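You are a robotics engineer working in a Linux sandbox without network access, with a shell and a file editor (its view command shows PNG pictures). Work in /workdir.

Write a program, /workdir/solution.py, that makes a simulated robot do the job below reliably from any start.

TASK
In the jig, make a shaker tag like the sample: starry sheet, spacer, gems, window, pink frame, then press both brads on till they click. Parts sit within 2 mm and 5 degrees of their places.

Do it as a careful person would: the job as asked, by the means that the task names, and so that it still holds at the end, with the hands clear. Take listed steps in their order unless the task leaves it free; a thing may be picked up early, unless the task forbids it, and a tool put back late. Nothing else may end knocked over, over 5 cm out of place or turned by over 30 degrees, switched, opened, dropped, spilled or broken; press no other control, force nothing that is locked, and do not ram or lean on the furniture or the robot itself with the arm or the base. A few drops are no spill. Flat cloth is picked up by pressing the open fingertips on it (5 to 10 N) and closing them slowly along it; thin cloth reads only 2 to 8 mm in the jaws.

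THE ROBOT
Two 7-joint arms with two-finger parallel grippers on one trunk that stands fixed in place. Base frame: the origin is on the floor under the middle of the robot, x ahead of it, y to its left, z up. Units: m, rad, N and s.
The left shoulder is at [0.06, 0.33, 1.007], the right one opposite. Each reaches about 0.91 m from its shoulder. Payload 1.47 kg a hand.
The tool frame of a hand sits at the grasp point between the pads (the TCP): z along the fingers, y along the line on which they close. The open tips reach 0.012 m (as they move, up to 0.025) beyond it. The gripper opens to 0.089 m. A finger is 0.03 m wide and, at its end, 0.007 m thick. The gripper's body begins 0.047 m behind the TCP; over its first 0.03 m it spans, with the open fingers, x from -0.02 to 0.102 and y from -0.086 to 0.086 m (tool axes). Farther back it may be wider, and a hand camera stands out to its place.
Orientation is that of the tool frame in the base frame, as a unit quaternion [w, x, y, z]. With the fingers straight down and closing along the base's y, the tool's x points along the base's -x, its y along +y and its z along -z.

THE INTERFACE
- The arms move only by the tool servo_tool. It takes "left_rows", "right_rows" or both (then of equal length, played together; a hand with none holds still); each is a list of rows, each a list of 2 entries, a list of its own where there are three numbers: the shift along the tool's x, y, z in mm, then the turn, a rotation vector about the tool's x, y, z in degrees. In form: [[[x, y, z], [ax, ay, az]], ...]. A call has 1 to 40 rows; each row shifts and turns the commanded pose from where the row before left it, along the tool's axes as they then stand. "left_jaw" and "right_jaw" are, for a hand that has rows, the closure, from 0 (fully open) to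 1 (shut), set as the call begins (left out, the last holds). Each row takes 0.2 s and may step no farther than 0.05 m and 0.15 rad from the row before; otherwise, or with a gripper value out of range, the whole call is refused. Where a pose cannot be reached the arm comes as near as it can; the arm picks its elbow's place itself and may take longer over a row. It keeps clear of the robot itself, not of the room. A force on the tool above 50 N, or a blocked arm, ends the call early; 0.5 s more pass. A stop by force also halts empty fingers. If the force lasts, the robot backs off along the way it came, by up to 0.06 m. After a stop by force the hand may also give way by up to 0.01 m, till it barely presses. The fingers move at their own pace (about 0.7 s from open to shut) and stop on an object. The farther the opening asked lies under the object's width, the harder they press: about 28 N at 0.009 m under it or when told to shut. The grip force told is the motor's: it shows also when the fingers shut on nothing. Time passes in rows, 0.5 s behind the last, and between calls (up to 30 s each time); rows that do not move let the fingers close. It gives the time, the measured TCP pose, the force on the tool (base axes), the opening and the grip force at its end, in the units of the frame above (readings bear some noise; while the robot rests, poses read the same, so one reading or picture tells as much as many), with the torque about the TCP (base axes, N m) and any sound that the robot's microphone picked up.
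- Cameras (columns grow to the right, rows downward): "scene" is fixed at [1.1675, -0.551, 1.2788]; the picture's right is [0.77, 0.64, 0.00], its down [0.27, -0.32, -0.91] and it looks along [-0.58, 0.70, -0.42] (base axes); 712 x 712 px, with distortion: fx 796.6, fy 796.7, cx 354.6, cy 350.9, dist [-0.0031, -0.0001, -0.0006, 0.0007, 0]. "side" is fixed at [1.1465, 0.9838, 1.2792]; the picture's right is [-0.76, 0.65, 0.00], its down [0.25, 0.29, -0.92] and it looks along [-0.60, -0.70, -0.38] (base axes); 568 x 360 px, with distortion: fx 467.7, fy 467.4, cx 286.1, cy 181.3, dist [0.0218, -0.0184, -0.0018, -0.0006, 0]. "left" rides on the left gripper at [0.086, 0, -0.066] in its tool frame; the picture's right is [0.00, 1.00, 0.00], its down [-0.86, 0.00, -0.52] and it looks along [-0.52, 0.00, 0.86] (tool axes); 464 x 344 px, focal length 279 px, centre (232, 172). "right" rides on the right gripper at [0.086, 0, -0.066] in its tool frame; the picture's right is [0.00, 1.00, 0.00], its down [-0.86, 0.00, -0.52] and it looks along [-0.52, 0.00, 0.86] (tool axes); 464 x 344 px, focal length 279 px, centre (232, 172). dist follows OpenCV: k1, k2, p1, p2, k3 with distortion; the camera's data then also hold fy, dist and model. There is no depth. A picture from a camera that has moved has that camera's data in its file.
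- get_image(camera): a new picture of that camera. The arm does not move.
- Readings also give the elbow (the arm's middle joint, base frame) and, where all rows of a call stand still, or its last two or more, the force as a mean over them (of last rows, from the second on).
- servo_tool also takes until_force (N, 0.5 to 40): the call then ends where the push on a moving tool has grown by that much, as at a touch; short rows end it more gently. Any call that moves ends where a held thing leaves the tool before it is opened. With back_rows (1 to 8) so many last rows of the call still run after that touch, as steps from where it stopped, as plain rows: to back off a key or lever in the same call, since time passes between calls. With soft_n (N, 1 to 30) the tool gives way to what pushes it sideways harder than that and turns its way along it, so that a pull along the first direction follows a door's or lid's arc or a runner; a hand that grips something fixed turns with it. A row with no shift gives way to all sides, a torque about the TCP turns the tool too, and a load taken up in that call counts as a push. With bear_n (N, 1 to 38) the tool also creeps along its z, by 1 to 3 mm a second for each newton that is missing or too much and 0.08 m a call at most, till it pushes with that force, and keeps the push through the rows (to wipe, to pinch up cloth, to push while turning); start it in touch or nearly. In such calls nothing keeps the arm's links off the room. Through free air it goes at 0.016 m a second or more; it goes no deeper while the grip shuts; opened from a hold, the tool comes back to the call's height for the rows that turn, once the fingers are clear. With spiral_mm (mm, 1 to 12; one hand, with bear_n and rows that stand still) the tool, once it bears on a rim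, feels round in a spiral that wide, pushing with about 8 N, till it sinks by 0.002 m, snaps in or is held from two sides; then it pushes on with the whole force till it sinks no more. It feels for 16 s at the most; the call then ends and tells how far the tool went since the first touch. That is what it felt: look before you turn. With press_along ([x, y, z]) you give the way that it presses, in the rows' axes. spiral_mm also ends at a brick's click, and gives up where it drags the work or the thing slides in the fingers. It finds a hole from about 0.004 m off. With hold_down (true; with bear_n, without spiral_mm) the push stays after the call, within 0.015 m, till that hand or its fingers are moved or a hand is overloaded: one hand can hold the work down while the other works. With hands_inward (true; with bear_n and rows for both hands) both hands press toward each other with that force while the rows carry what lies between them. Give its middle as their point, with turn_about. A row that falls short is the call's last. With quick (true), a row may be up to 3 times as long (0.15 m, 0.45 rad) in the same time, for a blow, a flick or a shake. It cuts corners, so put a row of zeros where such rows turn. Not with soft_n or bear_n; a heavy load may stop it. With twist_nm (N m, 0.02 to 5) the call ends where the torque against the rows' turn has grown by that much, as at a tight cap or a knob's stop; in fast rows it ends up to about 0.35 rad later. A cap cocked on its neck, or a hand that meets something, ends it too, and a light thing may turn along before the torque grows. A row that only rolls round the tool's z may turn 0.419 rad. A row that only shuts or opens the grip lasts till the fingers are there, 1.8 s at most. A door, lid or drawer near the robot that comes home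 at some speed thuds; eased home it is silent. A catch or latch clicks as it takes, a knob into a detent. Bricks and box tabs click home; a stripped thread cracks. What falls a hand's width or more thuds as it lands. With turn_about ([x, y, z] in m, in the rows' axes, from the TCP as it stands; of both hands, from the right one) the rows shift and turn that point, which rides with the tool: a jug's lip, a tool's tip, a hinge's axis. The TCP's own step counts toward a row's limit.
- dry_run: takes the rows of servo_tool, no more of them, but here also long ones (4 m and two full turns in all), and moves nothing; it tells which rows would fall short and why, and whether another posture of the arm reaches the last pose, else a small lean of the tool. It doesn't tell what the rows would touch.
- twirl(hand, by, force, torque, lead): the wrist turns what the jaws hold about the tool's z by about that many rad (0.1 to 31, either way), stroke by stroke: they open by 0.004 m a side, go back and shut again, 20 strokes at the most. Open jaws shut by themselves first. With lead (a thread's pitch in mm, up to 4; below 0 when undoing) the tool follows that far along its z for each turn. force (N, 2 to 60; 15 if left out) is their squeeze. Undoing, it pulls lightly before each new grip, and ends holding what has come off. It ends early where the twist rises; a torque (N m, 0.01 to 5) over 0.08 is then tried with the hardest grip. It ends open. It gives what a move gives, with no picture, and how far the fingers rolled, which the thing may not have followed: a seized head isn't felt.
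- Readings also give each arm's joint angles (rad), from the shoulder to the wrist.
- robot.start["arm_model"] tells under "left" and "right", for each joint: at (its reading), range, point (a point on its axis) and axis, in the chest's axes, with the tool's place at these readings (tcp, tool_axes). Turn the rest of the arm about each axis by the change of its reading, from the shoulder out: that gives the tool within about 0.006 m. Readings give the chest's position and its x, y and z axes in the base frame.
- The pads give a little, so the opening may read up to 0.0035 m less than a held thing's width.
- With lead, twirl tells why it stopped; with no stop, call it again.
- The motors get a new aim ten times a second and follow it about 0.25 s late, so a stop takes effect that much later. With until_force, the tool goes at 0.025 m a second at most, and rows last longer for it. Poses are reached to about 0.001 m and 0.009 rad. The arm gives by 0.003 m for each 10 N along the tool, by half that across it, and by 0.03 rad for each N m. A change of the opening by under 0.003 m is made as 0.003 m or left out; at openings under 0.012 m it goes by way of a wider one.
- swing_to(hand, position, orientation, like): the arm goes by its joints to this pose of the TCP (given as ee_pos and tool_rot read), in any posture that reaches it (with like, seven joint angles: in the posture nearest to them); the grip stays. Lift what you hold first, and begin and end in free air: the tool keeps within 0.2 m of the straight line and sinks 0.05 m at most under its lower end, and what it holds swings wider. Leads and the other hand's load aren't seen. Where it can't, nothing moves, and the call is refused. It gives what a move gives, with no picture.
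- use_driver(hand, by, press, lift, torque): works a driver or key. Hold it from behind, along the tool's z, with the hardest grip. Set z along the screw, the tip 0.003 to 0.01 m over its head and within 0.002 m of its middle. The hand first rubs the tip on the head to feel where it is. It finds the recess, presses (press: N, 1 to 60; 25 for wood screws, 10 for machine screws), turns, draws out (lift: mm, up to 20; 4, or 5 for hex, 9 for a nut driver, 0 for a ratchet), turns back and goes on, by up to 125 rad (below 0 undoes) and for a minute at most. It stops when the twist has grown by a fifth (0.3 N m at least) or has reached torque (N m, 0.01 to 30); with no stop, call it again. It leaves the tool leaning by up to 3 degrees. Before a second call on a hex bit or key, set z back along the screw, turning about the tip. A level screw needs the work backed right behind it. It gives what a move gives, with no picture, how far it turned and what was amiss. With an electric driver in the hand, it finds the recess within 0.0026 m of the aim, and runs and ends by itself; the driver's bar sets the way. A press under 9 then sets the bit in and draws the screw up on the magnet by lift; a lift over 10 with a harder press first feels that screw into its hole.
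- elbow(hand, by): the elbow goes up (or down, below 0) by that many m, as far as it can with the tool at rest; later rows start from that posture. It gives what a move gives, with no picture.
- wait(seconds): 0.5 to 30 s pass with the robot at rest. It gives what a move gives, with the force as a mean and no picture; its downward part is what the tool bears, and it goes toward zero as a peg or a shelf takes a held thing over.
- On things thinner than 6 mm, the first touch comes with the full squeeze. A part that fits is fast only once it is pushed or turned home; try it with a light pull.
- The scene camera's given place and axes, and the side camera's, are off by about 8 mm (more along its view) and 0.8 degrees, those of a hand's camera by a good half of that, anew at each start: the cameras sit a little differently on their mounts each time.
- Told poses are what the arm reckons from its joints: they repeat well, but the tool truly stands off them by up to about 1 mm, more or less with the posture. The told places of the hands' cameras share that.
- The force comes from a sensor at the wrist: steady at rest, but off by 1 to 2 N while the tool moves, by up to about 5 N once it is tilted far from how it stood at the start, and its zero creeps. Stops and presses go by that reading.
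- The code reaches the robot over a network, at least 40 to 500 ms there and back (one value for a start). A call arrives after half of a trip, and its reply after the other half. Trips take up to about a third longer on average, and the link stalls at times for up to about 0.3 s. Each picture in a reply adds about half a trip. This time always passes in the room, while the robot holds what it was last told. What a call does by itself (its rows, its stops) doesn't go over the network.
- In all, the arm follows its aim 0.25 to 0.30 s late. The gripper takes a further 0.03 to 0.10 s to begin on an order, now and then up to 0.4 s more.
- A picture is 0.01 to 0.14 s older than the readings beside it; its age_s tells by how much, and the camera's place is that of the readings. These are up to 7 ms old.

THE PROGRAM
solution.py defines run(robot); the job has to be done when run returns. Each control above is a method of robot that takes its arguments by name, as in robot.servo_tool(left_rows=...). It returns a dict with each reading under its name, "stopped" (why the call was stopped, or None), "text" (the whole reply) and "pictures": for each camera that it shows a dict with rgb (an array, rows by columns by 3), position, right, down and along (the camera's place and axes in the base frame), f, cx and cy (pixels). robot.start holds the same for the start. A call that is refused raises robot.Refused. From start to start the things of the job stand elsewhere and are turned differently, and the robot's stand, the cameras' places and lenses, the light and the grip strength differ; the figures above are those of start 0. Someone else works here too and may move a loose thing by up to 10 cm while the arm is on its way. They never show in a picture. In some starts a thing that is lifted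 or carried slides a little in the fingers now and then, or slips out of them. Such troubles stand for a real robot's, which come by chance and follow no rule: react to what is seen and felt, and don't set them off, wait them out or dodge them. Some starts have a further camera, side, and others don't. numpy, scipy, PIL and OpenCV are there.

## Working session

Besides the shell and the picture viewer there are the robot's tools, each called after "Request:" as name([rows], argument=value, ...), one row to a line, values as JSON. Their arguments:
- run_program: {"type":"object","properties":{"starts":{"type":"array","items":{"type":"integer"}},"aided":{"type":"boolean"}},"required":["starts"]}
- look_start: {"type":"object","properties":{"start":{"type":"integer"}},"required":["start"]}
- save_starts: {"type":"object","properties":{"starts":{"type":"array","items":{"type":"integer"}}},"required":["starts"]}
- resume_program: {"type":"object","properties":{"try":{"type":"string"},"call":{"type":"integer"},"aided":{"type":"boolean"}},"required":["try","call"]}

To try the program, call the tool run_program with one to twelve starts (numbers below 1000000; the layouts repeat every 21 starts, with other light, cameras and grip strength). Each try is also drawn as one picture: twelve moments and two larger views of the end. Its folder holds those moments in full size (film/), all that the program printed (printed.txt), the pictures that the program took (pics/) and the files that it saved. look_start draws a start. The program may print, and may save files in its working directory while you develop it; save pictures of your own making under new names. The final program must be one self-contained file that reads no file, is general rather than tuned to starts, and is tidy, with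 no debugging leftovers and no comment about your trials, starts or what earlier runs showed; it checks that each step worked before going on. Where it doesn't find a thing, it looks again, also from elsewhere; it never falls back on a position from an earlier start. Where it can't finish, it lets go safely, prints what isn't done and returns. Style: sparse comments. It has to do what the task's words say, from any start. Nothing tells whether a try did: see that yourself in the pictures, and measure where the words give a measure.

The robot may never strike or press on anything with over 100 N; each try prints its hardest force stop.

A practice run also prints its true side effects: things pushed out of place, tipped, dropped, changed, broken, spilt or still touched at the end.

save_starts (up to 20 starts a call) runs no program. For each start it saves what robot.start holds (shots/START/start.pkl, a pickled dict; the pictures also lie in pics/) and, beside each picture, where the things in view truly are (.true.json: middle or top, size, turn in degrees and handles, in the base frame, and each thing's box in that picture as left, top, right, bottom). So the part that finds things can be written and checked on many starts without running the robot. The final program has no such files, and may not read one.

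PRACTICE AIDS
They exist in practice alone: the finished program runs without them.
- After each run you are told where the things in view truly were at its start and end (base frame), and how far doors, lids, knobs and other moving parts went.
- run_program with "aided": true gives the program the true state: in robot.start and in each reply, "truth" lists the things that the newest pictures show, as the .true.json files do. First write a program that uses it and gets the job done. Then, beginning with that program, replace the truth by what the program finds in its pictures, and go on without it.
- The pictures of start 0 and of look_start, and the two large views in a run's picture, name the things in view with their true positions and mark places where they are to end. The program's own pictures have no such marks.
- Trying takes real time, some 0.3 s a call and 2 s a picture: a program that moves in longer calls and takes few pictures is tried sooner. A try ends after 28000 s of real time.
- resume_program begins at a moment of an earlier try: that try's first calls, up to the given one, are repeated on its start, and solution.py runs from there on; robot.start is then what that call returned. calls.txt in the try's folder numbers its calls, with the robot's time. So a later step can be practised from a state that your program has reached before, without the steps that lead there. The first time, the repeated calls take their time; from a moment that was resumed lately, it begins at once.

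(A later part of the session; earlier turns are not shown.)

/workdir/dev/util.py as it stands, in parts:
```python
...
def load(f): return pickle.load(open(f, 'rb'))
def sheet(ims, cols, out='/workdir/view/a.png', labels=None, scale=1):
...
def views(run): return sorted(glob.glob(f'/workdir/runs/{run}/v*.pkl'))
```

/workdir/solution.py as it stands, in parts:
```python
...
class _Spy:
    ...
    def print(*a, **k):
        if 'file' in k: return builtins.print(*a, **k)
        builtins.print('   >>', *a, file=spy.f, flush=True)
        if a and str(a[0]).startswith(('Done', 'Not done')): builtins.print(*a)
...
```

```bash
cd /workdir; cat dev/p1_head.py; cat dev/p2_vision.py
```

```text
"""Assembles a shaker tag in its jig, guided by the two hand cameras.

Lengths are in mm and angles in degrees. Poses are 4x4 matrices in the base
frame. A flat part's frame lies on its top face, with x toward the pointed end.
"""
import itertools

import cv2
import numpy as np
from scipy.optimize import least_squares
from scipy.spatial.transform import Rotation

HALF_LENGTH, HALF_WIDTH, CHAMFER = 75.0, 28.0, 14.0
HOLE_X, HOLE_R, WELL_X, WELL_R = 61.0, 2.75, 34.0, 13.8
OUTLINE = np.array([(-HALF_LENGTH, -HALF_WIDTH), (HALF_LENGTH - CHAMFER, -HALF_WIDTH),
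                    (HALF_LENGTH, CHAMFER - HALF_WIDTH), (HALF_LENGTH, HALF_WIDTH - CHAMFER),
                    (HALF_LENGTH - CHAMFER, HALF_WIDTH), (-HALF_LENGTH, HALF_WIDTH)])
FULL_OPEN, FINGER_HALF_WIDTH = 89.0, 15.0
UP = np.array([0.0, 0.0, 1.0])


class Stuck(Exception):
    """The job cannot go on."""


# ---------------------------------------------------------------- poses

def frame(position=(0, 0, 0), rotation=np.eye(3)):
    pose = np.eye(4)
    pose[:3, :3], pose[:3, 3] = rotation, position
    return pose


def turned(axes, angles):
    return Rotation.from_euler(axes, angles, degrees=True).as_matrix()


def nudged(pose, change):
    """The pose shifted along and turned about its own axes."""
    return pose @ frame(change[:3], Rotation.from_rotvec(change[3:], degrees=True).as_matrix())


def shifted(pose, by):
    return frame(pose[:3, 3] + by, pose[:3, :3])


def carry(pose, points):
    return np.asarray(points, float) @ pose[:3, :3].T + pose[:3, 3]


def difference(a, b):
    """Shift and turn from pose a to pose b, in a's axes."""
    step = np.linalg.inv(a) @ b
    return np.r_[step[:3, 3], Rotation.from_matrix(step[:3, :3]).as_rotvec(degrees=True)]


def heading(pose):
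    return np.degrees(np.arctan2(pose[1, 0], pose[0, 0]))


def slope(pose):
    return np.degrees(np.arccos(np.clip(pose[2, 2], -1, 1)))


def attitude(yaw, lean):
    """Fingers down and leaning toward yaw, with the camera on that side."""
    return turned("ZYX", [yaw, -lean, 180])


def finger_length(opening):
    """How far the tips reach beyond the TCP; the fingers swing on links."""
    return np.sqrt(55.0 ** 2 - (opening / 2 - 9.0) ** 2) - 30.6


CAMERA_MOUNT = frame((86.5, 0, -66.6), turned("YZ", [-31.15, 90]))


# ---------------------------------------------------------------- the parts' shapes

def polygon_edge(corners, spacing=4.0):
    """Points along a counter-clockwise polygon, and their outward normals."""
    points, normals = [], []
    for a, b in zip(corners, np.roll(corners, -1, axis=0)):
        length = np.linalg.norm(b - a)
        along = np.linspace(2.5, length - 2.5, int(length / spacing))[:, None] / length
        points.append(a + along * (b - a))
        normals.append(np.tile([b[1] - a[1], a[0] - b[0]], (len(along), 1)) / length)
    return np.vstack(points), np.vstack(normals)


def circle(count):
    angles = np.arange(count) * 2 * np.pi / count
    return np.c_[np.cos(angles), np.sin(angles)]


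def inset(margin):
    cut = margin * np.tan(np.pi / 8)
    return OUTLINE + [(margin, margin), (-cut, margin), (-margin, cut),
                      (-margin, -cut), (-cut, -margin), (margin, -margin)]


class Part:
    """A kind of part. Its colour is (log red/green, log blue/green) against white."""

    def __init__(self, name, colour, tolerance, thickness):
        self.name, self.colour, self.tolerance, self.thickness = name, colour, tolerance, thickness


class Layer(Part):
    width = 2 * HALF_WIDTH

    def __init__(self, *part, holes=False, wells=0.0, rim=0.0):
        super().__init__(*part)
        self.wells, self.rim = wells, rim
        edges = [polygon_edge(OUTLINE)]
        if rim:
            points, normals = polygon_edge(inset(rim))
            edges.append((points, -normals))
        rounds = [(x, HOLE_R, 8) for x in (-HOLE_X, HOLE_X) if holes]
        rounds += [(x, wells, 16) for x in (-WELL_X, 0, WELL_X) if wells]
        edges += [((x, 0) + radius * circle(count), -circle(count)) for x, radius, count in rounds]
        self.points, self.normals = (np.pad(np.vstack(rows), ((0, 0), (0, 1))) for rows in zip(*edges))

    def edges(self, view, pose):
        """Edge points in the part's frame, and their outward normals in the picture."""
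        tangents = np.cross(UP, self.normals)
        way = view.pixels(carry(pose, self.points + 0.1 * tangents)) - view.pixels(carry(pose, self.points))
        return self.points, way[:, ::-1] * (-1, 1) / np.linalg.norm(way, axis=1)[:, None]

    def stencil(self, yaw, cell):
        """Weights that sum to one on the part's face and to minus one beside it."""
        half = int(88 / cell)

        def filled(polygon):
            image = np.zeros((2 * half + 1,) * 2, np.uint8)
            corners = polygon @ turned("z", yaw)[:2, :2].T / cell + half
            return cv2.fillPoly(image, [np.round(16 * corners).astype(np.int32)], 255, cv2.LINE_AA, 4) / 255

        face, beside = filled(inset(1)), filled(inset(-7)) - filled(inset(-1))
        if self.rim:
            face, beside = face - filled(inset(self.rim)), beside + filled(inset(self.rim + 1)) - filled(inset(11))
        if self.wells:
            wells = sum(filled((x, 0) + self.wells * circle(24)) for x in (-WELL_X, 0, WELL_X))
            face, beside = face - wells, beside + 3 * wells
        return (face / face.sum() - beside / beside.sum()).astype(np.float32)


class Round(Part):
    """A solid of revolution; its frame lies in the middle of its foot."""

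    def __init__(self, name, colour, tolerance, profile):
        super().__init__(name, colour, tolerance, profile[-1][1])
        self.width = 2 * profile[0][0]
        self.points = np.vstack([np.c_[radius * circle(48), np.full(48, z)] for radius, z in profile])

    def edges(self, view, pose):
        normals = circle(36)
        return self.points[(view.pixels(carry(pose, self.points)) @ normals.T).argmax(axis=0)], normals

    def silhouette(self, view, pose):
        return cv2.convexHull(view.pixels(carry(pose, self.points)).astype(np.float32))


BACK = Layer("tag back", (0.17, -0.31), 0.12, 4.0)
STARRY = Layer("starry sheet", (-0.26, 0.46), 0.18, 1.5, holes=True)
SPACER = Layer("spacer", (0.0, 0.0), 0.08, 12.0, holes=True, wells=WELL_R)
WINDOW = Layer("window", (-0.26, 0.13), 0.11, 1.5, rim=5.0)
FRAME = Layer("pink frame", (0.42, 0.07), 0.14, 3.0, holes=True, wells=15.0)
GEM_PROFILE = [(9.8, 0), (9.8, 7), (5.5, 11)]
GEMS = [Round("red gem", (1.2, 0.1), 0.42, GEM_PROFILE), Round("gold gem", (0.3, -1.15), 0.36, GEM_PROFILE),
        Round("green gem", (-0.78, -0.5), 0.3, GEM_PROFILE)]
BRAD = Round("brad", (0.25, -1.15), 0.42, [(7.5, 0), (7.5, 8), (6.5, 9.8), (3.8, 11), (0.1, 11.5)])


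# ---------------------------------------------------------------- seeing

class View:
    """A picture of a hand camera, with the tool's pose at that moment."""

    def __init__(self, hand, picture):
        self.hand, self.focal = hand, picture["f"]
        self.centre = np.array([picture["cx"], picture["cy"]]) - 0.5
        axes = Rotation.from_matrix(np.transpose([picture[k] for k in ("right", "down", "along")]))
        self.tool = frame(1000 * np.array(picture["position"]), axes.as_matrix()) @ np.linalg.inv(CAMERA_MOUNT)
        self.rgb = cv2.GaussianBlur(np.asarray(picture["rgb"], np.float32), (0, 0), 0.7)
        self.size = np.array(self.rgb.shape[1::-1])
        self.light = self.rgb[..., 1]
        logs = np.log(cv2.GaussianBlur(self.rgb, (0, 0), 0.7) + 4)
        chroma = logs[..., [0, 2]] - logs[..., [1]]
        if hand.white is None:
            hand.white = np.median(chroma[self.light > np.median(self.light)], axis=0)
        self.chroma = chroma - hand.white
        self.cache = {}

    @property
    def camera(self):
        return self.tool @ self.hand.mount

    def pixels(self, points):
        camera = self.camera
        local = (np.atleast_2d(points) - camera[:3, 3]) @ camera[:3, :3]
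        return self.focal * local[:, :2] / np.maximum(local[:, 2:], 1) + self.centre

    def ray(self, pixel):
        return self.camera[:3, :3] @ np.r_[(np.asarray(pixel) - self.centre) / self.focal, 1]

    def point(self, pixel, height):
        origin, ray = self.camera[:3, 3], self.ray(pixel)
        return origin + ray * (height - origin[2]) / min(ray[2], -0.2)

    def shows(self, pixels, margin=3):
        return ((pixels > margin) & (pixels < self.size - 1 - margin)).all(axis=-1)

    def scale(self, point):
        """Pixels per mm at this point."""
        return self.focal / max((point - self.camera[:3, 3]) @ self.camera[:3, 2], 20)

    def likeness(self, part):
        """From 0 to 1, how much each pixel has the part's colour."""
        if part not in self.cache:
            like = np.exp(-((self.chroma - part.colour) ** 2).sum(axis=2) / (2 * part.tolerance ** 2))
            if part is SPACER:
                brightest = cv2.blur(cv2.dilate(self.light, np.ones((21, 21))), (11, 11))
                like *= np.minimum(self.light / (0.9 * brightest + 1), 1) ** 3 * np.clip(self.light / 30 - 1, 0, 1)
            self.cache[part] = like.astype(np.float32)
        return self.cache[part]


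def sample(image, pixels):
    pixels = np.asarray(pixels, np.float32)
    return cv2.remap(image, pixels[..., 0], pixels[..., 1], cv2.INTER_LINEAR)


def match_edges(view, part, pose, reach):
    """Finds the part's edges within reach (pixels) of where the pose puts them.

    Far searches go by colour, near ones by contrast, which is more exact.
    """
    points, normals = part.edges(view, pose)
    pixels = view.pixels(carry(pose, points))
    steps = np.arange(-reach - 1, reach + 1.1, 0.25)
    lines = pixels[:, None] + steps[:, None] * normals[:, None]
    like = view.likeness(part)
    if reach > 2:
        profile = sample(like, lines)
        strength = (profile[:, :-8] - profile[:, 8:]) * (1 - 0.4 * (steps[4:-4] / reach) ** 2)
        steps, least = steps[4:-4], 0.12
    else:
        profile = sample(view.rgb, lines)
        strength = np.linalg.norm(profile[:, :-4] - profile[:, 4:], axis=2)
        steps, least = steps[2:-2], 3.0
    rows, best = np.arange(len(points)), strength.argmax(axis=1)
    inner = np.clip(best, 1, len(steps) - 2)
    before, peak, after = (strength[rows, inner + k] for k in (-1, 0, 1))
    offsets = steps[inner] + 0.125 * np.clip((before - after) / np.minimum(before - 2 * peak + after, -1e-6), -1, 1)
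    found = pixels + offsets[:, None] * normals
    inside = sample(like, found[:, None] - np.array([[1.5], [2.5], [3.5]]) * normals[:, None]).max(axis=1)
    good = (best == inner) & (peak > least) & (inside > 0.25) & view.shows(found)
    return points[good], found[good], normals[good]


def misfit(view, pose, matches):
    points, found, normals = matches
    return ((view.pixels(carry(pose, points)) - found) * normals).sum(axis=1)


def solve(residuals, guess, spread, noise):
    """Robust least squares, with a prior of the given spread around zero."""
    guess, prior = np.array(guess, float), 1 / np.square(spread)
    for _ in range(4):
        errors = residuals(guess)
        slopes = np.array([residuals(guess + 0.01 * unit) - errors for unit in np.eye(len(guess))]) / 0.01
        weighted = slopes / (noise ** 2 + errors ** 2)
        guess -= np.linalg.solve(weighted @ slopes.T + np.diag(prior), weighted @ errors + prior * guess)
    return guess


def fit(view, part, guess, spread, reach=5.0):
    """Refines a pose that is good to about reach (mm); also gives the share of edges that fit."""
    change = np.zeros(6)
    widest = max(reach * view.scale(guess[:3, 3]), 4)
    for window in (widest, widest, max(widest / 2, 3), 3, 1.5, 1.5):
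        matches = match_edges(view, part, nudged(guess, change), window)
        if len(matches[0]) < 8:
            return guess, 0.0
        change = solve(lambda c: misfit(view, nudged(guess, c), matches), change, spread, window / 4)
    pose = nudged(guess, change)
    return pose, (abs(misfit(view, pose, matches)) < 0.8).sum() / len(part.edges(view, pose)[0])


def best_fit(view, part, guesses, spread, reach=5.0):
    return max((fit(view, part, guess, spread, reach) for guess in guesses), key=lambda result: result[1])


def find_layer(view, part, height, cell=2.0):
    """Searches the whole picture for a layer that lies about level at this height."""
    corners = np.array([view.point(corner * view.size, height)[:2] for corner in np.ndindex(2, 2)])
    below = view.point(view.centre, height)[:2]
    low, high = np.maximum(corners.min(axis=0), below - 300), np.minimum(corners.max(axis=0), below + 300)
    grid = np.dstack(np.meshgrid(*(np.arange(a - 20, b + 20, cell) for a, b in zip(low, high))))
    pixels = view.pixels(np.c_[grid.reshape(-1, 2), np.full(grid.size // 2, height)]).reshape(grid.shape)
    top = sample(view.likeness(part), pixels)
    peaks = []
    for yaw in range(0, 360, 5):
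        _, score, _, (column, row) = cv2.minMaxLoc(
            cv2.filter2D(top, -1, part.stencil(yaw, cell), borderType=cv2.BORDER_CONSTANT))
        peaks.append((score, yaw, *grid[row, column]))
    score, yaw, x, y = max(peaks)
    if score < 0.2:
        return None, 0.0
    guesses = [frame((x, y, height), turned("z", yaw + flip)) for flip in (0, 180)]
    return best_fit(view, part, guesses, (10, 10, 5, 0.3, 0.3, 10))


def centroid(contour):
    moments = cv2.moments(contour)
    return np.array([moments["m10"], moments["m01"]]) / max(moments["m00"], 1e-6)


def find_rounds(view, part, height):
    """All gems or brads of a kind that stand at about this height, as (pose, support)."""
    mask = cv2.morphologyEx((view.likeness(part) > 0.4).astype(np.uint8), cv2.MORPH_CLOSE, np.ones((3, 3)))
    found = []
    for contour in cv2.findContours(mask, cv2.RETR_EXTERNAL, cv2.CHAIN_APPROX_SIMPLE)[0]:
        hull = cv2.convexHull(contour)
        area = cv2.contourArea(hull) + cv2.arcLength(hull, True) / 2
        if area < 30 or cv2.contourArea(contour) < 0.5 * cv2.contourArea(hull):
            continue
        guess = frame(view.point(centroid(hull), height + 5.5) - 5.5 * UP)
        if not 0.55 < area / cv2.contourArea(part.silhouette(view, guess)) < 1.6:
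            continue
        pose, support = fit(view, part, guess, (5, 5, 0.5, 0.01, 0.01, 0.01), 2.5)
        if support > 0.45:
            found.append((pose, support))
    return found


def calibrate(hand, views, guess):
    """Fits the camera's mount and the tag back's pose to pictures from several sides."""
    spread = (8, 8, 8, 0.7, 0.7, 0.7, 20, 20, 20, 0.01, 0.01, 5)
    poses = [fit(view, BACK, pose, (10, 10, 10, 1, 1, 5))[0] for view, pose in views]
    matches = [match_edges(view, BACK, pose, 1.5) for (view, _), pose in zip(views, poses)]

    def residuals(change):
        hand.mount = nudged(CAMERA_MOUNT, change[:6])
        return np.concatenate([misfit(view, nudged(guess, change[6:]), found)
                               for (view, _), found in zip(views, matches)])

    change = np.zeros(12)
    for noise in (10, 3, 1, 0.5, 0.5):
        change = solve(residuals, change, spread, noise)
    error = np.median(abs(residuals(change)))
    return nudged(guess, change[6:]), error
```

```bash
cd /workdir; cat dev/p3_hand.py; cat dev/hook.py; cat dev/util.py; cat dev/offline.py; cat dev/t1.py; cat dev/layouts.py; ls; ls dev runs
```

```text
# ---------------------------------------------------------------- arms

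STILL = [[0, 0, 0], [0, 0, 0]]


class Hand:
    def __init__(self, robot, side):
        self.robot, self.side = robot, side
        self.outward = 1 if side == "left" else -1
        joints = 1000 * np.array(robot.start["arm_model"][side]["point"])
        self.shoulder = joints[0] + 1000 * np.array(robot.start["chest position"])
        self.span = np.linalg.norm(joints[3] - joints[0]) + np.linalg.norm(joints[4] - joints[3])
        self.mount = CAMERA_MOUNT
        self.bias = np.zeros(3)
        self.read(robot.start)
        self.aim = self.at

    def read(self, reply):
        w, x, y, z = reply[self.side + "_tool_rot"]
        self.at = frame(1000 * np.array(reply[self.side + "_ee_pos"]) + self.bias,
                        Rotation.from_quat([x, y, z, w]).as_matrix())
        self.opening = 1000 * reply[self.side + "_opening"]
        self.squeeze = reply[self.side + "_grip_force"]
        self.force = np.array(reply[self.side + "_contact_force"])
        return reply

    def bearing(self, point):
        return np.degrees(np.arctan2(point[1] - self.shoulder[1], point[0] - self.shoulder[0]))

    def reaches(self, pose):
        axis = pose[:3, 2]
        to_flange = pose[:3, 3] - 247 * axis - self.shoulder
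        along = to_flange @ axis
        across = np.linalg.norm(to_flange - along * axis) - 76
        return np.hypot(along, across) < self.span - 11

    def servo(self, rows, opening=None, **options):
        options[self.side + "_rows"] = rows
        if opening is not None:
            options[self.side + "_jaw"] = float(np.clip(1 - opening / FULL_OPEN, 0, 1))
        return self.read(self.robot.servo_tool(**options))

    def move(self, goal, opening=None, step=30.0, **options):
        """Goes straight to the goal; tells whether it got there without a stop."""
        start, way = self.aim, goal[:3, 3] - self.aim[:3, 3]
        turn = difference(start, goal)[3:]
        count = int(np.clip(np.ceil(max(np.linalg.norm(way) / step, np.linalg.norm(turn) / 7)), 1, 40))
        rows = [[(nudged(start, np.r_[0, 0, 0, turn * k / count])[:3, :3].T @ way / count).tolist(),
                 (turn / count).tolist()] for k in range(count)]
        reply = self.servo(rows, opening, **options)
        if "out of reach" in reply["text"]:
            self.aim = self.at
            return False
        if reply["stopped"]:
            got = way @ (self.at[:3, 3] - start[:3, 3]) / max(way @ way, 1e-9)
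            self.aim = frame(start[:3, 3] + got * way, self.at[:3, :3])
            return False
        self.aim = goal
        return True

    def swing(self, goal):
        x, y, z, w = Rotation.from_matrix(goal[:3, :3]).as_quat()
        elbow_up = [-self.outward * np.radians(self.bearing(goal[:3, 3])), 0.4, 0, 1.5, 0, 0.8, 0]
        try:
            self.read(self.robot.swing_to(hand=self.side, position=((goal[:3, 3] - self.bias) / 1000).tolist(),
                                          orientation=[w, x, y, z], like=elbow_up))
        except self.robot.Refused:
            return False
        self.aim = self.at
        return np.linalg.norm(self.at[:3, 3] - goal[:3, 3]) < 10

    def look(self):
        self.read(self.robot.wait(seconds=0.5))
        view = View(self, self.robot.get_image(camera=self.side)["pictures"][self.side])
        drift = view.tool[:3, 3] - self.at[:3, 3]
        self.bias = self.bias + drift
        self.at, self.aim = view.tool, shifted(self.aim, drift)
        return view

    def viewpoint(self, point, distance, yaw, lean=31.0):
        """The tool pose that has the point in the middle of the picture."""
        camera = frame(rotation=attitude(yaw, lean)) @ self.mount
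        return frame(point - distance * camera[:3, 2] - camera[:3, 3], attitude(yaw, lean))


import pickle as _pk, time as _tm
class _Spy:
    def __init__(s, robot):
        s._r, s.start, s.Refused = robot, robot.start, robot.Refused
        s.f = open('log.txt', 'w'); s.n = 0; s.pics = []
    def __getattr__(s, name):
        def call(**kw):
            s.n += 1
            try:
                r = getattr(s._r, name)(**kw)
            except s.Refused as e:
                print(s.n, name, 'REFUSED', e, file=s.f, flush=True); raise
            if name == 'get_image':
                p = dict(r['pictures'][kw['camera']]); p.update(side=kw['camera'], truth=r.get('truth'), opening=s.last[kw['camera'] + '_opening'] if kw['camera'] in ('left', 'right') else 0)
                _pk.dump(p, open(f'v{s.n:03d}.pkl', 'wb'))
                print(s.n, 'IMG', kw['camera'], file=s.f, flush=True)
                return r
            s.last = r
            if name in ('dry_run',): return r
            side = kw.get('hand') or ('left' if 'left_rows' in kw else 'right' if 'right_rows' in kw else None)
            extra = [l[:170].replace('the force on the tool changed by as much as was asked; the commanded pose now lies on the row', 'FORCE|').split('|')[0] for l in r['text'].split('\n') if not l.startswith(('left_', 'right_', 'chest', 'time_s')) and 'joints allow' not in l]
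            if side or extra:
                side = side or 'left'
                o = {k: v for k, v in kw.items() if not k.endswith('_rows') and k not in ('hand', 'position', 'orientation', 'like')}
                o = {k.replace(side + '_', ''): (round(v, 2) if isinstance(v, float) else v) for k, v in o.items()}
                print(s.n, name[:5], side[0], 't%.0f' % r['time_s'], ' '.join('%.1f' % (1000 * v) for v in r[side + '_ee_pos']), 'F', r[side + '_contact_force'], 'o%.1f' % (1000 * r[side + '_opening']), 'g%.0f' % r[side + '_grip_force'], 'q', ' '.join('%.1f' % v for v in r[side + '_joint angles']), o or '', *extra, file=s.f, flush=True)
            return r
        return call
_run = run
def run(robot):
    global print
    spy = _Spy(robot)
    import builtins
    def print(*a, **k):
        if 'file' in k: return builtins.print(*a, **k)
        builtins.print('   >>', *a, file=spy.f, flush=True)
        if a and str(a[0]).startswith(('Done', 'Not done')): builtins.print(*a)
    np.set_printoptions(precision=2, suppress=True, linewidth=200)
    _run(spy)
import cv2, numpy as np, pickle, glob, os
def load(f): return pickle.load(open(f, 'rb'))
def sheet(ims, cols, out='/workdir/view/a.png', labels=None, scale=1):
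    ims = [np.ascontiguousarray(i[:, :, ::-1] if i.ndim == 3 else cv2.cvtColor(i, cv2.COLOR_GRAY2BGR)).astype(np.uint8) for i in ims]
    if scale != 1: ims = [cv2.resize(i, None, fx=scale, fy=scale, interpolation=cv2.INTER_AREA if scale < 1 else cv2.INTER_CUBIC) for i in ims]
    h, w = max(i.shape[0] for i in ims), max(i.shape[1] for i in ims)
    ims = [cv2.copyMakeBorder(i, 0, h - i.shape[0], 0, w - i.shape[1], 0) for i in ims]
    for k, i in enumerate(ims):
        if labels: cv2.putText(i, str(labels[k]), (4, 16), 0, 0.55, (0, 255, 255), 2)
    while len(ims) % cols: ims.append(np.zeros_like(ims[0]))
    cv2.imwrite(out, np.vstack([np.hstack(ims[r:r + cols]) for r in range(0, len(ims), cols)]))
def views(run): return sorted(glob.glob(f'/workdir/runs/{run}/v*.pkl'))
import sys; sys.path.insert(0, '/workdir/dev')
from util import *
exec(''.join(open(f'/workdir/dev/{n}.py').read() for n in ('p1_head', 'p2_vision')))
np.set_printoptions(precision=2, suppress=True, linewidth=220)
class H:
    def __init__(s): s.mount, s.white = CAMERA_MOUNT, None
def desc(p): return np.r_[p[:3, 3], Rotation.from_matrix(p[:3, :3]).as_euler('xyz', degrees=True)]
def overlay(view, items, k=2):
    im = cv2.resize(view.rgb, None, fx=k, fy=k, interpolation=cv2.INTER_CUBIC).clip(0, 255).astype(np.uint8)
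    for part, pose in items:
        P, _ = part.edges(view, pose)
        for u in view.pixels(carry(pose, P)): cv2.circle(im, tuple(np.round((u + 0.5) * k - 0.5).astype(int).tolist()), 1, (0, 255, 0), -1)
    return im
from offline import *
import time
NAMES = {'tag back': BACK, 'starry sheet': STARRY, 'thick spacer': SPACER, 'clear window': WINDOW, 'front frame': FRAME, 'red gem': GEMS[0], 'gold gem': GEMS[1], 'green gem': GEMS[2], 'brass brad': BRAD}
from layouts import LAY
for s in [0,2,5,7,8,11,14,18,20,33]:
    P = [load(f) for f in views(f'009_start{s}')]
    print('start', s)
    for side, sv in (('left', P[0]), ('right', P[2])):
        h = H(); v = View(h, sv); t = time.time(); o = []
        def err(part, pose):
            if part is BRAD: return min((pose[:2, 3] - 1000 * np.array(c[:2]) for c in LAY[s % 21]['brads']), key=np.linalg.norm).round(0)
            n = [k for k in NAMES if NAMES[k] is part][0]
            if n not in LAY[s % 21]: return pose[:2, 3].round(0)
            return (pose[:2, 3] - 1000 * np.array(LAY[s % 21][n]['centre'][:2]) + [11 * (part is BACK), 0]).round(0)
        for part in (BACK, STARRY, SPACER, WINDOW, FRAME):
            pose, sup = find_layer(v, part, 769 if part is BACK else 772 + part.thickness)
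            if sup > 0.1: o.append(f'{part.name[:6]} {sup:.2f} {err(part, pose)}{heading(pose):.0f}')
        for part in GEMS + [BRAD]:
            for pose, sup in find_rounds(v, part, 763): o.append(f'{part.name[:4]} {sup:.2f} {err(part, pose)}')
        print(' ', side[0], ' | '.join(o).replace('. ', ' ').replace('.]', ']'))
        vs = [View(h, p) for p in P[4:] if p['side'] == side]
        cal = [(v, find_layer(v, BACK, 769)) for v in vs[:-4 if side == 'left' else -3]]
        back, e = calibrate(h, [(v, r[0]) for v, r in cal], cal[0][1][0])
        print('     cal', len(cal), np.array([r[1] for v, r in cal]), difference(CAMERA_MOUNT, h.mount), desc(back)[[0, 1, 2, 5]], round(e, 2), round(time.time() - t, 1))
import json, glob, numpy as np
LAY = {}
for f in glob.glob('/workdir/shots/*/pics/*.true.json'):
    i = int(f.split('/')[3]) % 21
    for t in json.load(open(f))['things']:
        d = LAY.setdefault(i, {})
        if t['name'] == 'brass brad': d.setdefault('brads', set()).add(tuple(t['centre']))
        else: d[t['name']] = t
if __name__ == '__main__':
    def stretch(sg, p, yaw, pitch):
        z = np.array([np.sin(pitch)*np.cos(yaw), np.sin(pitch)*np.sin(yaw), -np.cos(pitch)])
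        corner = np.array([-np.cos(pitch)*np.cos(yaw), -np.cos(pitch)*np.sin(yaw), -np.sin(pitch)])*0.015+z*0.022
        d = np.array(p) - corner - 0.247*z - [0.06, 0.33*sg, 1.007]; al = d@z
        return np.hypot(np.sqrt(d@d-al*al)-0.076, al)
    def need(sg, pts):
        for pd in range(0, 65, 5):
            if all(stretch(sg, [p[0], p[1], z], np.arctan2(p[1]-0.33*sg, p[0]-0.06) if y is None else y, np.radians(pd)) < 0.638 for p, y in pts for z in (0.77, 0.82)): return pd
        return 99
    for i in range(21):
        d = LAY[i]
        if 'tag back' not in d: print(i, 'no jig'); continue
        b = np.array(d['tag back']['centre']) - [0.011, 0, 0]; o = []
        for n in ['starry sheet', 'clear window', 'thick spacer', 'front frame']:
            y = np.radians(d[n]['yaw']+90); c = np.array(d[n]['centre'])
            o.append([min(need(sg, [(c+off*np.array([np.cos(y), np.sin(y), 0]), y), (b+[off, 0, 0], 0)]) for sg in (1, -1)) for off in (0, -0.03)])
        g = [[need(sg, [(d[n]['centre'], None), (b+[x, 0, 0], None)]) for sg in (1, -1)] for n, x in [('red gem', 0.034), ('gold gem', 0), ('green gem', -0.034)]]
        br = sorted(d['brads'])
        bb = [[need(sg, [(p, None), (b+[x, 0, 0], None)]) for sg in (1, -1)] for p, x in zip(br, (-0.061, 0.061))]
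        pr = [min(need(sg, [(b+[x, 0, 0], None)]) for sg in (1, -1)) for x in (-0.061, 0.061)]
        print(i, b[:2].round(3), 'sheets', o, 'gems', g, 'brads', bb, 'press', pr)
dev
pics
runs
shots
solution.py
start0
view
dev:
base.py
colstat.py
hook.py
layouts.py
meas.pkl
measure.py
offline.py
p1_head.py
p2_vision.py
p3_hand.py
t1.py
util.py

runs:
003_start23
004_start1
005_start1
006_start1
007_start1
008_start1
009_start0
009_start11
009_start14
009_start18
009_start2
009_start20
009_start33
009_start5
009_start7
009_start8
```

View /workdir/start0/pics/000_scene.png

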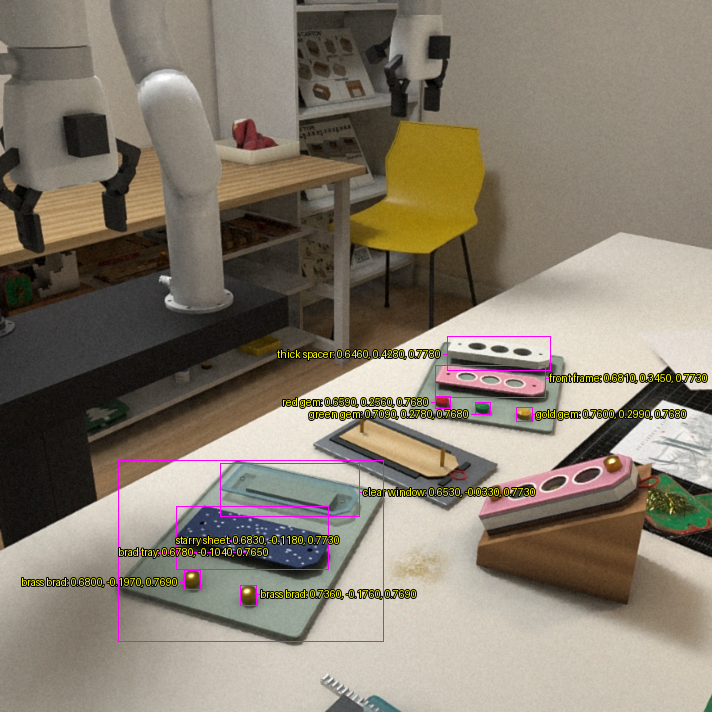

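```bash
cd /workdir/dev; python -c "
from util import *
P=[load(f) for f in views('009_start0')]
print(len(P))
sheet([p['rgb'] for p in P],4,labels=[f'{i} '+p['side'] for i,p in enumerate(P)],scale=0.9)
"; cat ../solution.py | tail -90 | head -60; python layouts.py
```

```text
20
            return False
        self.aim = self.at
        return np.linalg.norm(self.at[:3, 3] - goal[:3, 3]) < 10

    def look(self):
        self.read(self.robot.wait(seconds=0.5))
        view = View(self, self.robot.get_image(camera=self.side)["pictures"][self.side])
        drift = view.tool[:3, 3] - self.at[:3, 3]
        self.bias = self.bias + drift
        self.at, self.aim = view.tool, shifted(self.aim, drift)
        return view

    def viewpoint(self, point, distance, yaw, lean=31.0):
        """The tool pose that has the point in the middle of the picture."""
        camera = frame(rotation=attitude(yaw, lean)) @ self.mount
        return frame(point - distance * camera[:3, 2] - camera[:3, 3], attitude(yaw, lean))
class View:
    def __init__(self, hand, picture):
        told = frame(1000 * np.array(picture["position"]), Rotation.from_matrix(np.array([picture[k] for k in ("right", "down", "along")]).T).as_matrix())
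        self.tool = told @ np.linalg.inv(CAMERA_MOUNT)

def run(robot):
    L, R = Hand(robot, 'left'), Hand(robot, 'right')
    park = lambda h: frame((520, 520 * h.outward, 980), attitude(20 * h.outward, 15))
    T = {}
    for h in (L, R): print(h.span, h.shoulder, h.swing(park(h)))
    for h, y in ((L, 270), (R, -140)):
        h.swing(h.viewpoint(np.array([680, y, 770]), 330, 0)); h.look()
        for t in robot.get_image(camera=h.side)['truth']: T[t['name']] = t
        h.swing(park(h))
    print(T)
    c = lambda n: 1000 * np.array(T[n]['centre'])
    jig = c('tag back') - [11, 0, 11] if 'tag back' in T else (c('front frame') + c('clear window')) / 2
    for h, things in ((L, ['front frame', 'thick spacer', 'gold gem']), (R, ['starry sheet', 'clear window', 'brass brad'])):
        h.swing(h.viewpoint(jig, 250, 0))
        az = h.bearing(jig)
        for yaw, lean, d in [(0, 31, 170), (az + 50, 31, 160), (az - 50, 31, 160), (az, 55, 170), (az, 10, 170)]:
            g = h.viewpoint(jig, d, yaw, lean)
            if h.reaches(g): h.move(g); h.look()
        if h is L:
            h.move(h.viewpoint(jig, 250, 0))
            s = jig + [215, -50, 55]
            g = h.viewpoint(s, 220, h.bearing(s), 60)
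            print(h.reaches(g)); h.move(g); h.look()
            h.move(h.viewpoint(jig, 250, 0))
        for n in things:
            h.move(h.viewpoint(c(n), 165, T[n]['yaw'] + 90)); h.look()
        h.move(shifted(h.aim, 100 * UP))
        h.swing(park(h))


import pickle as _pk, time as _tm
class _Spy:
    def __init__(s, robot):
        s._r, s.start, s.Refused = robot, robot.start, robot.Refused
        s.f = open('log.txt', 'w'); s.n = 0; s.pics = []
    def __getattr__(s, name):
        def call(**kw):
            s.n += 1
            try:
0 [0.69 0.12] sheets [[25, 15], [0, 0], [0, 0], [0, 0]] gems [[5, 35], [5, 99], [0, 99]] brads [[30, 10], [40, 35]] press [0, 10]
1 [0.64 0.07] sheets [[5, 0], [0, 0], [0, 0], [0, 0]] gems [[0, 10], [0, 30], [0, 20]] brads [[25, 0], [35, 15]] press [0, 0]
2 no jig
3 [0.69 0.07] sheets [[15, 10], [10, 0], [0, 0], [0, 0]] gems [[5, 20], [0, 50], [0, 30]] brads [[35, 5], [45, 25]] press [0, 10]
4 [0.69 0.07] sheets [[15, 10], [0, 0], [0, 0], [0, 0]] gems [[5, 25], [5, 99], [0, 40]] brads [[30, 5], [40, 25]] press [0, 10]
5 [0.69 0.17] sheets [[35, 25], [10, 5], [0, 0], [0, 0]] gems [[0, 55], [0, 99], [0, 99]] brads [[35, 15], [50, 40]] press [0, 5]
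6 [ 0.64 -0.03] sheets [[0, 0], [0, 0], [0, 0], [0, 0]] gems [[5, 0], [0, 15], [0, 5]] brads [[50, 0], [99, 5]] press [0, 5]
7 no jig
8 [ 0.74 -0.03] sheets [[15, 5], [15, 5], [20, 15], [20, 15]] gems [[25, 20], [20, 30], [10, 20]] brads [[99, 0], [99, 25]] press [0, 25]
9 [0.69 0.12] sheets [[15, 10], [10, 5], [0, 0], [0, 0]] gems [[5, 30], [0, 99], [0, 40]] brads [[15, 10], [30, 35]] press [0, 10]
10 [0.69 0.07] sheets [[15, 10], [15, 10], [0, 0], [0, 0]] gems [[5, 25], [0, 40], [0, 30]] brads [[45, 5], [99, 25]] press [0, 10]
11 [0.69 0.07] sheets [[15, 10], [15, 10], [0, 0], [0, 0]] gems [[5, 20], [0, 50], [0, 30]] brads [[25, 5], [40, 25]] press [0, 10]
12 [0.74 0.07] sheets [[25, 20], [20, 10], [10, 5], [10, 5]] gems [[15, 30], [10, 45], [5, 30]] brads [[45, 10], [99, 40]] press [0, 20]
13 [0.69 0.02] sheets [[10, 0], [10, 0], [5, 0], [5, 0]] gems [[10, 15], [10, 50], [0, 30]] brads [[55, 0], [99, 20]] press [0, 15]
14 [ 0.64 -0.03] sheets [[0, 0], [0, 0], [0, 0], [0, 0]] gems [[5, 5], [0, 30], [0, 20]] brads [[99, 0], [99, 5]] press [0, 5]
15 [0.69 0.12] sheets [[20, 10], [10, 0], [0, 0], [0, 0]] gems [[5, 30], [0, 99], [0, 40]] brads [[20, 10], [30, 35]] press [0, 10]
16 [0.69 0.17] sheets [[10, 5], [5, 0], [0, 0], [0, 0]] gems [[0, 50], [0, 99], [0, 99]] brads [[10, 15], [20, 40]] press [0, 5]
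17 [ 0.74 -0.03] sheets [[15, 5], [15, 5], [20, 15], [20, 15]] gems [[25, 20], [20, 25], [10, 15]] brads [[50, 0], [99, 25]] press [0, 25]
18 [0.69 0.12] sheets [[25, 15], [0, 0], [0, 0], [0, 0]] gems [[5, 35], [0, 99], [0, 45]] brads [[25, 10], [35, 35]] press [0, 10]
19 [0.64 0.02] sheets [[0, 0], [0, 0], [0, 0], [0, 0]] gems [[0, 5], [0, 15], [0, 10]] brads [[35, 0], [50, 10]] press [0, 5]
20 no jig
```

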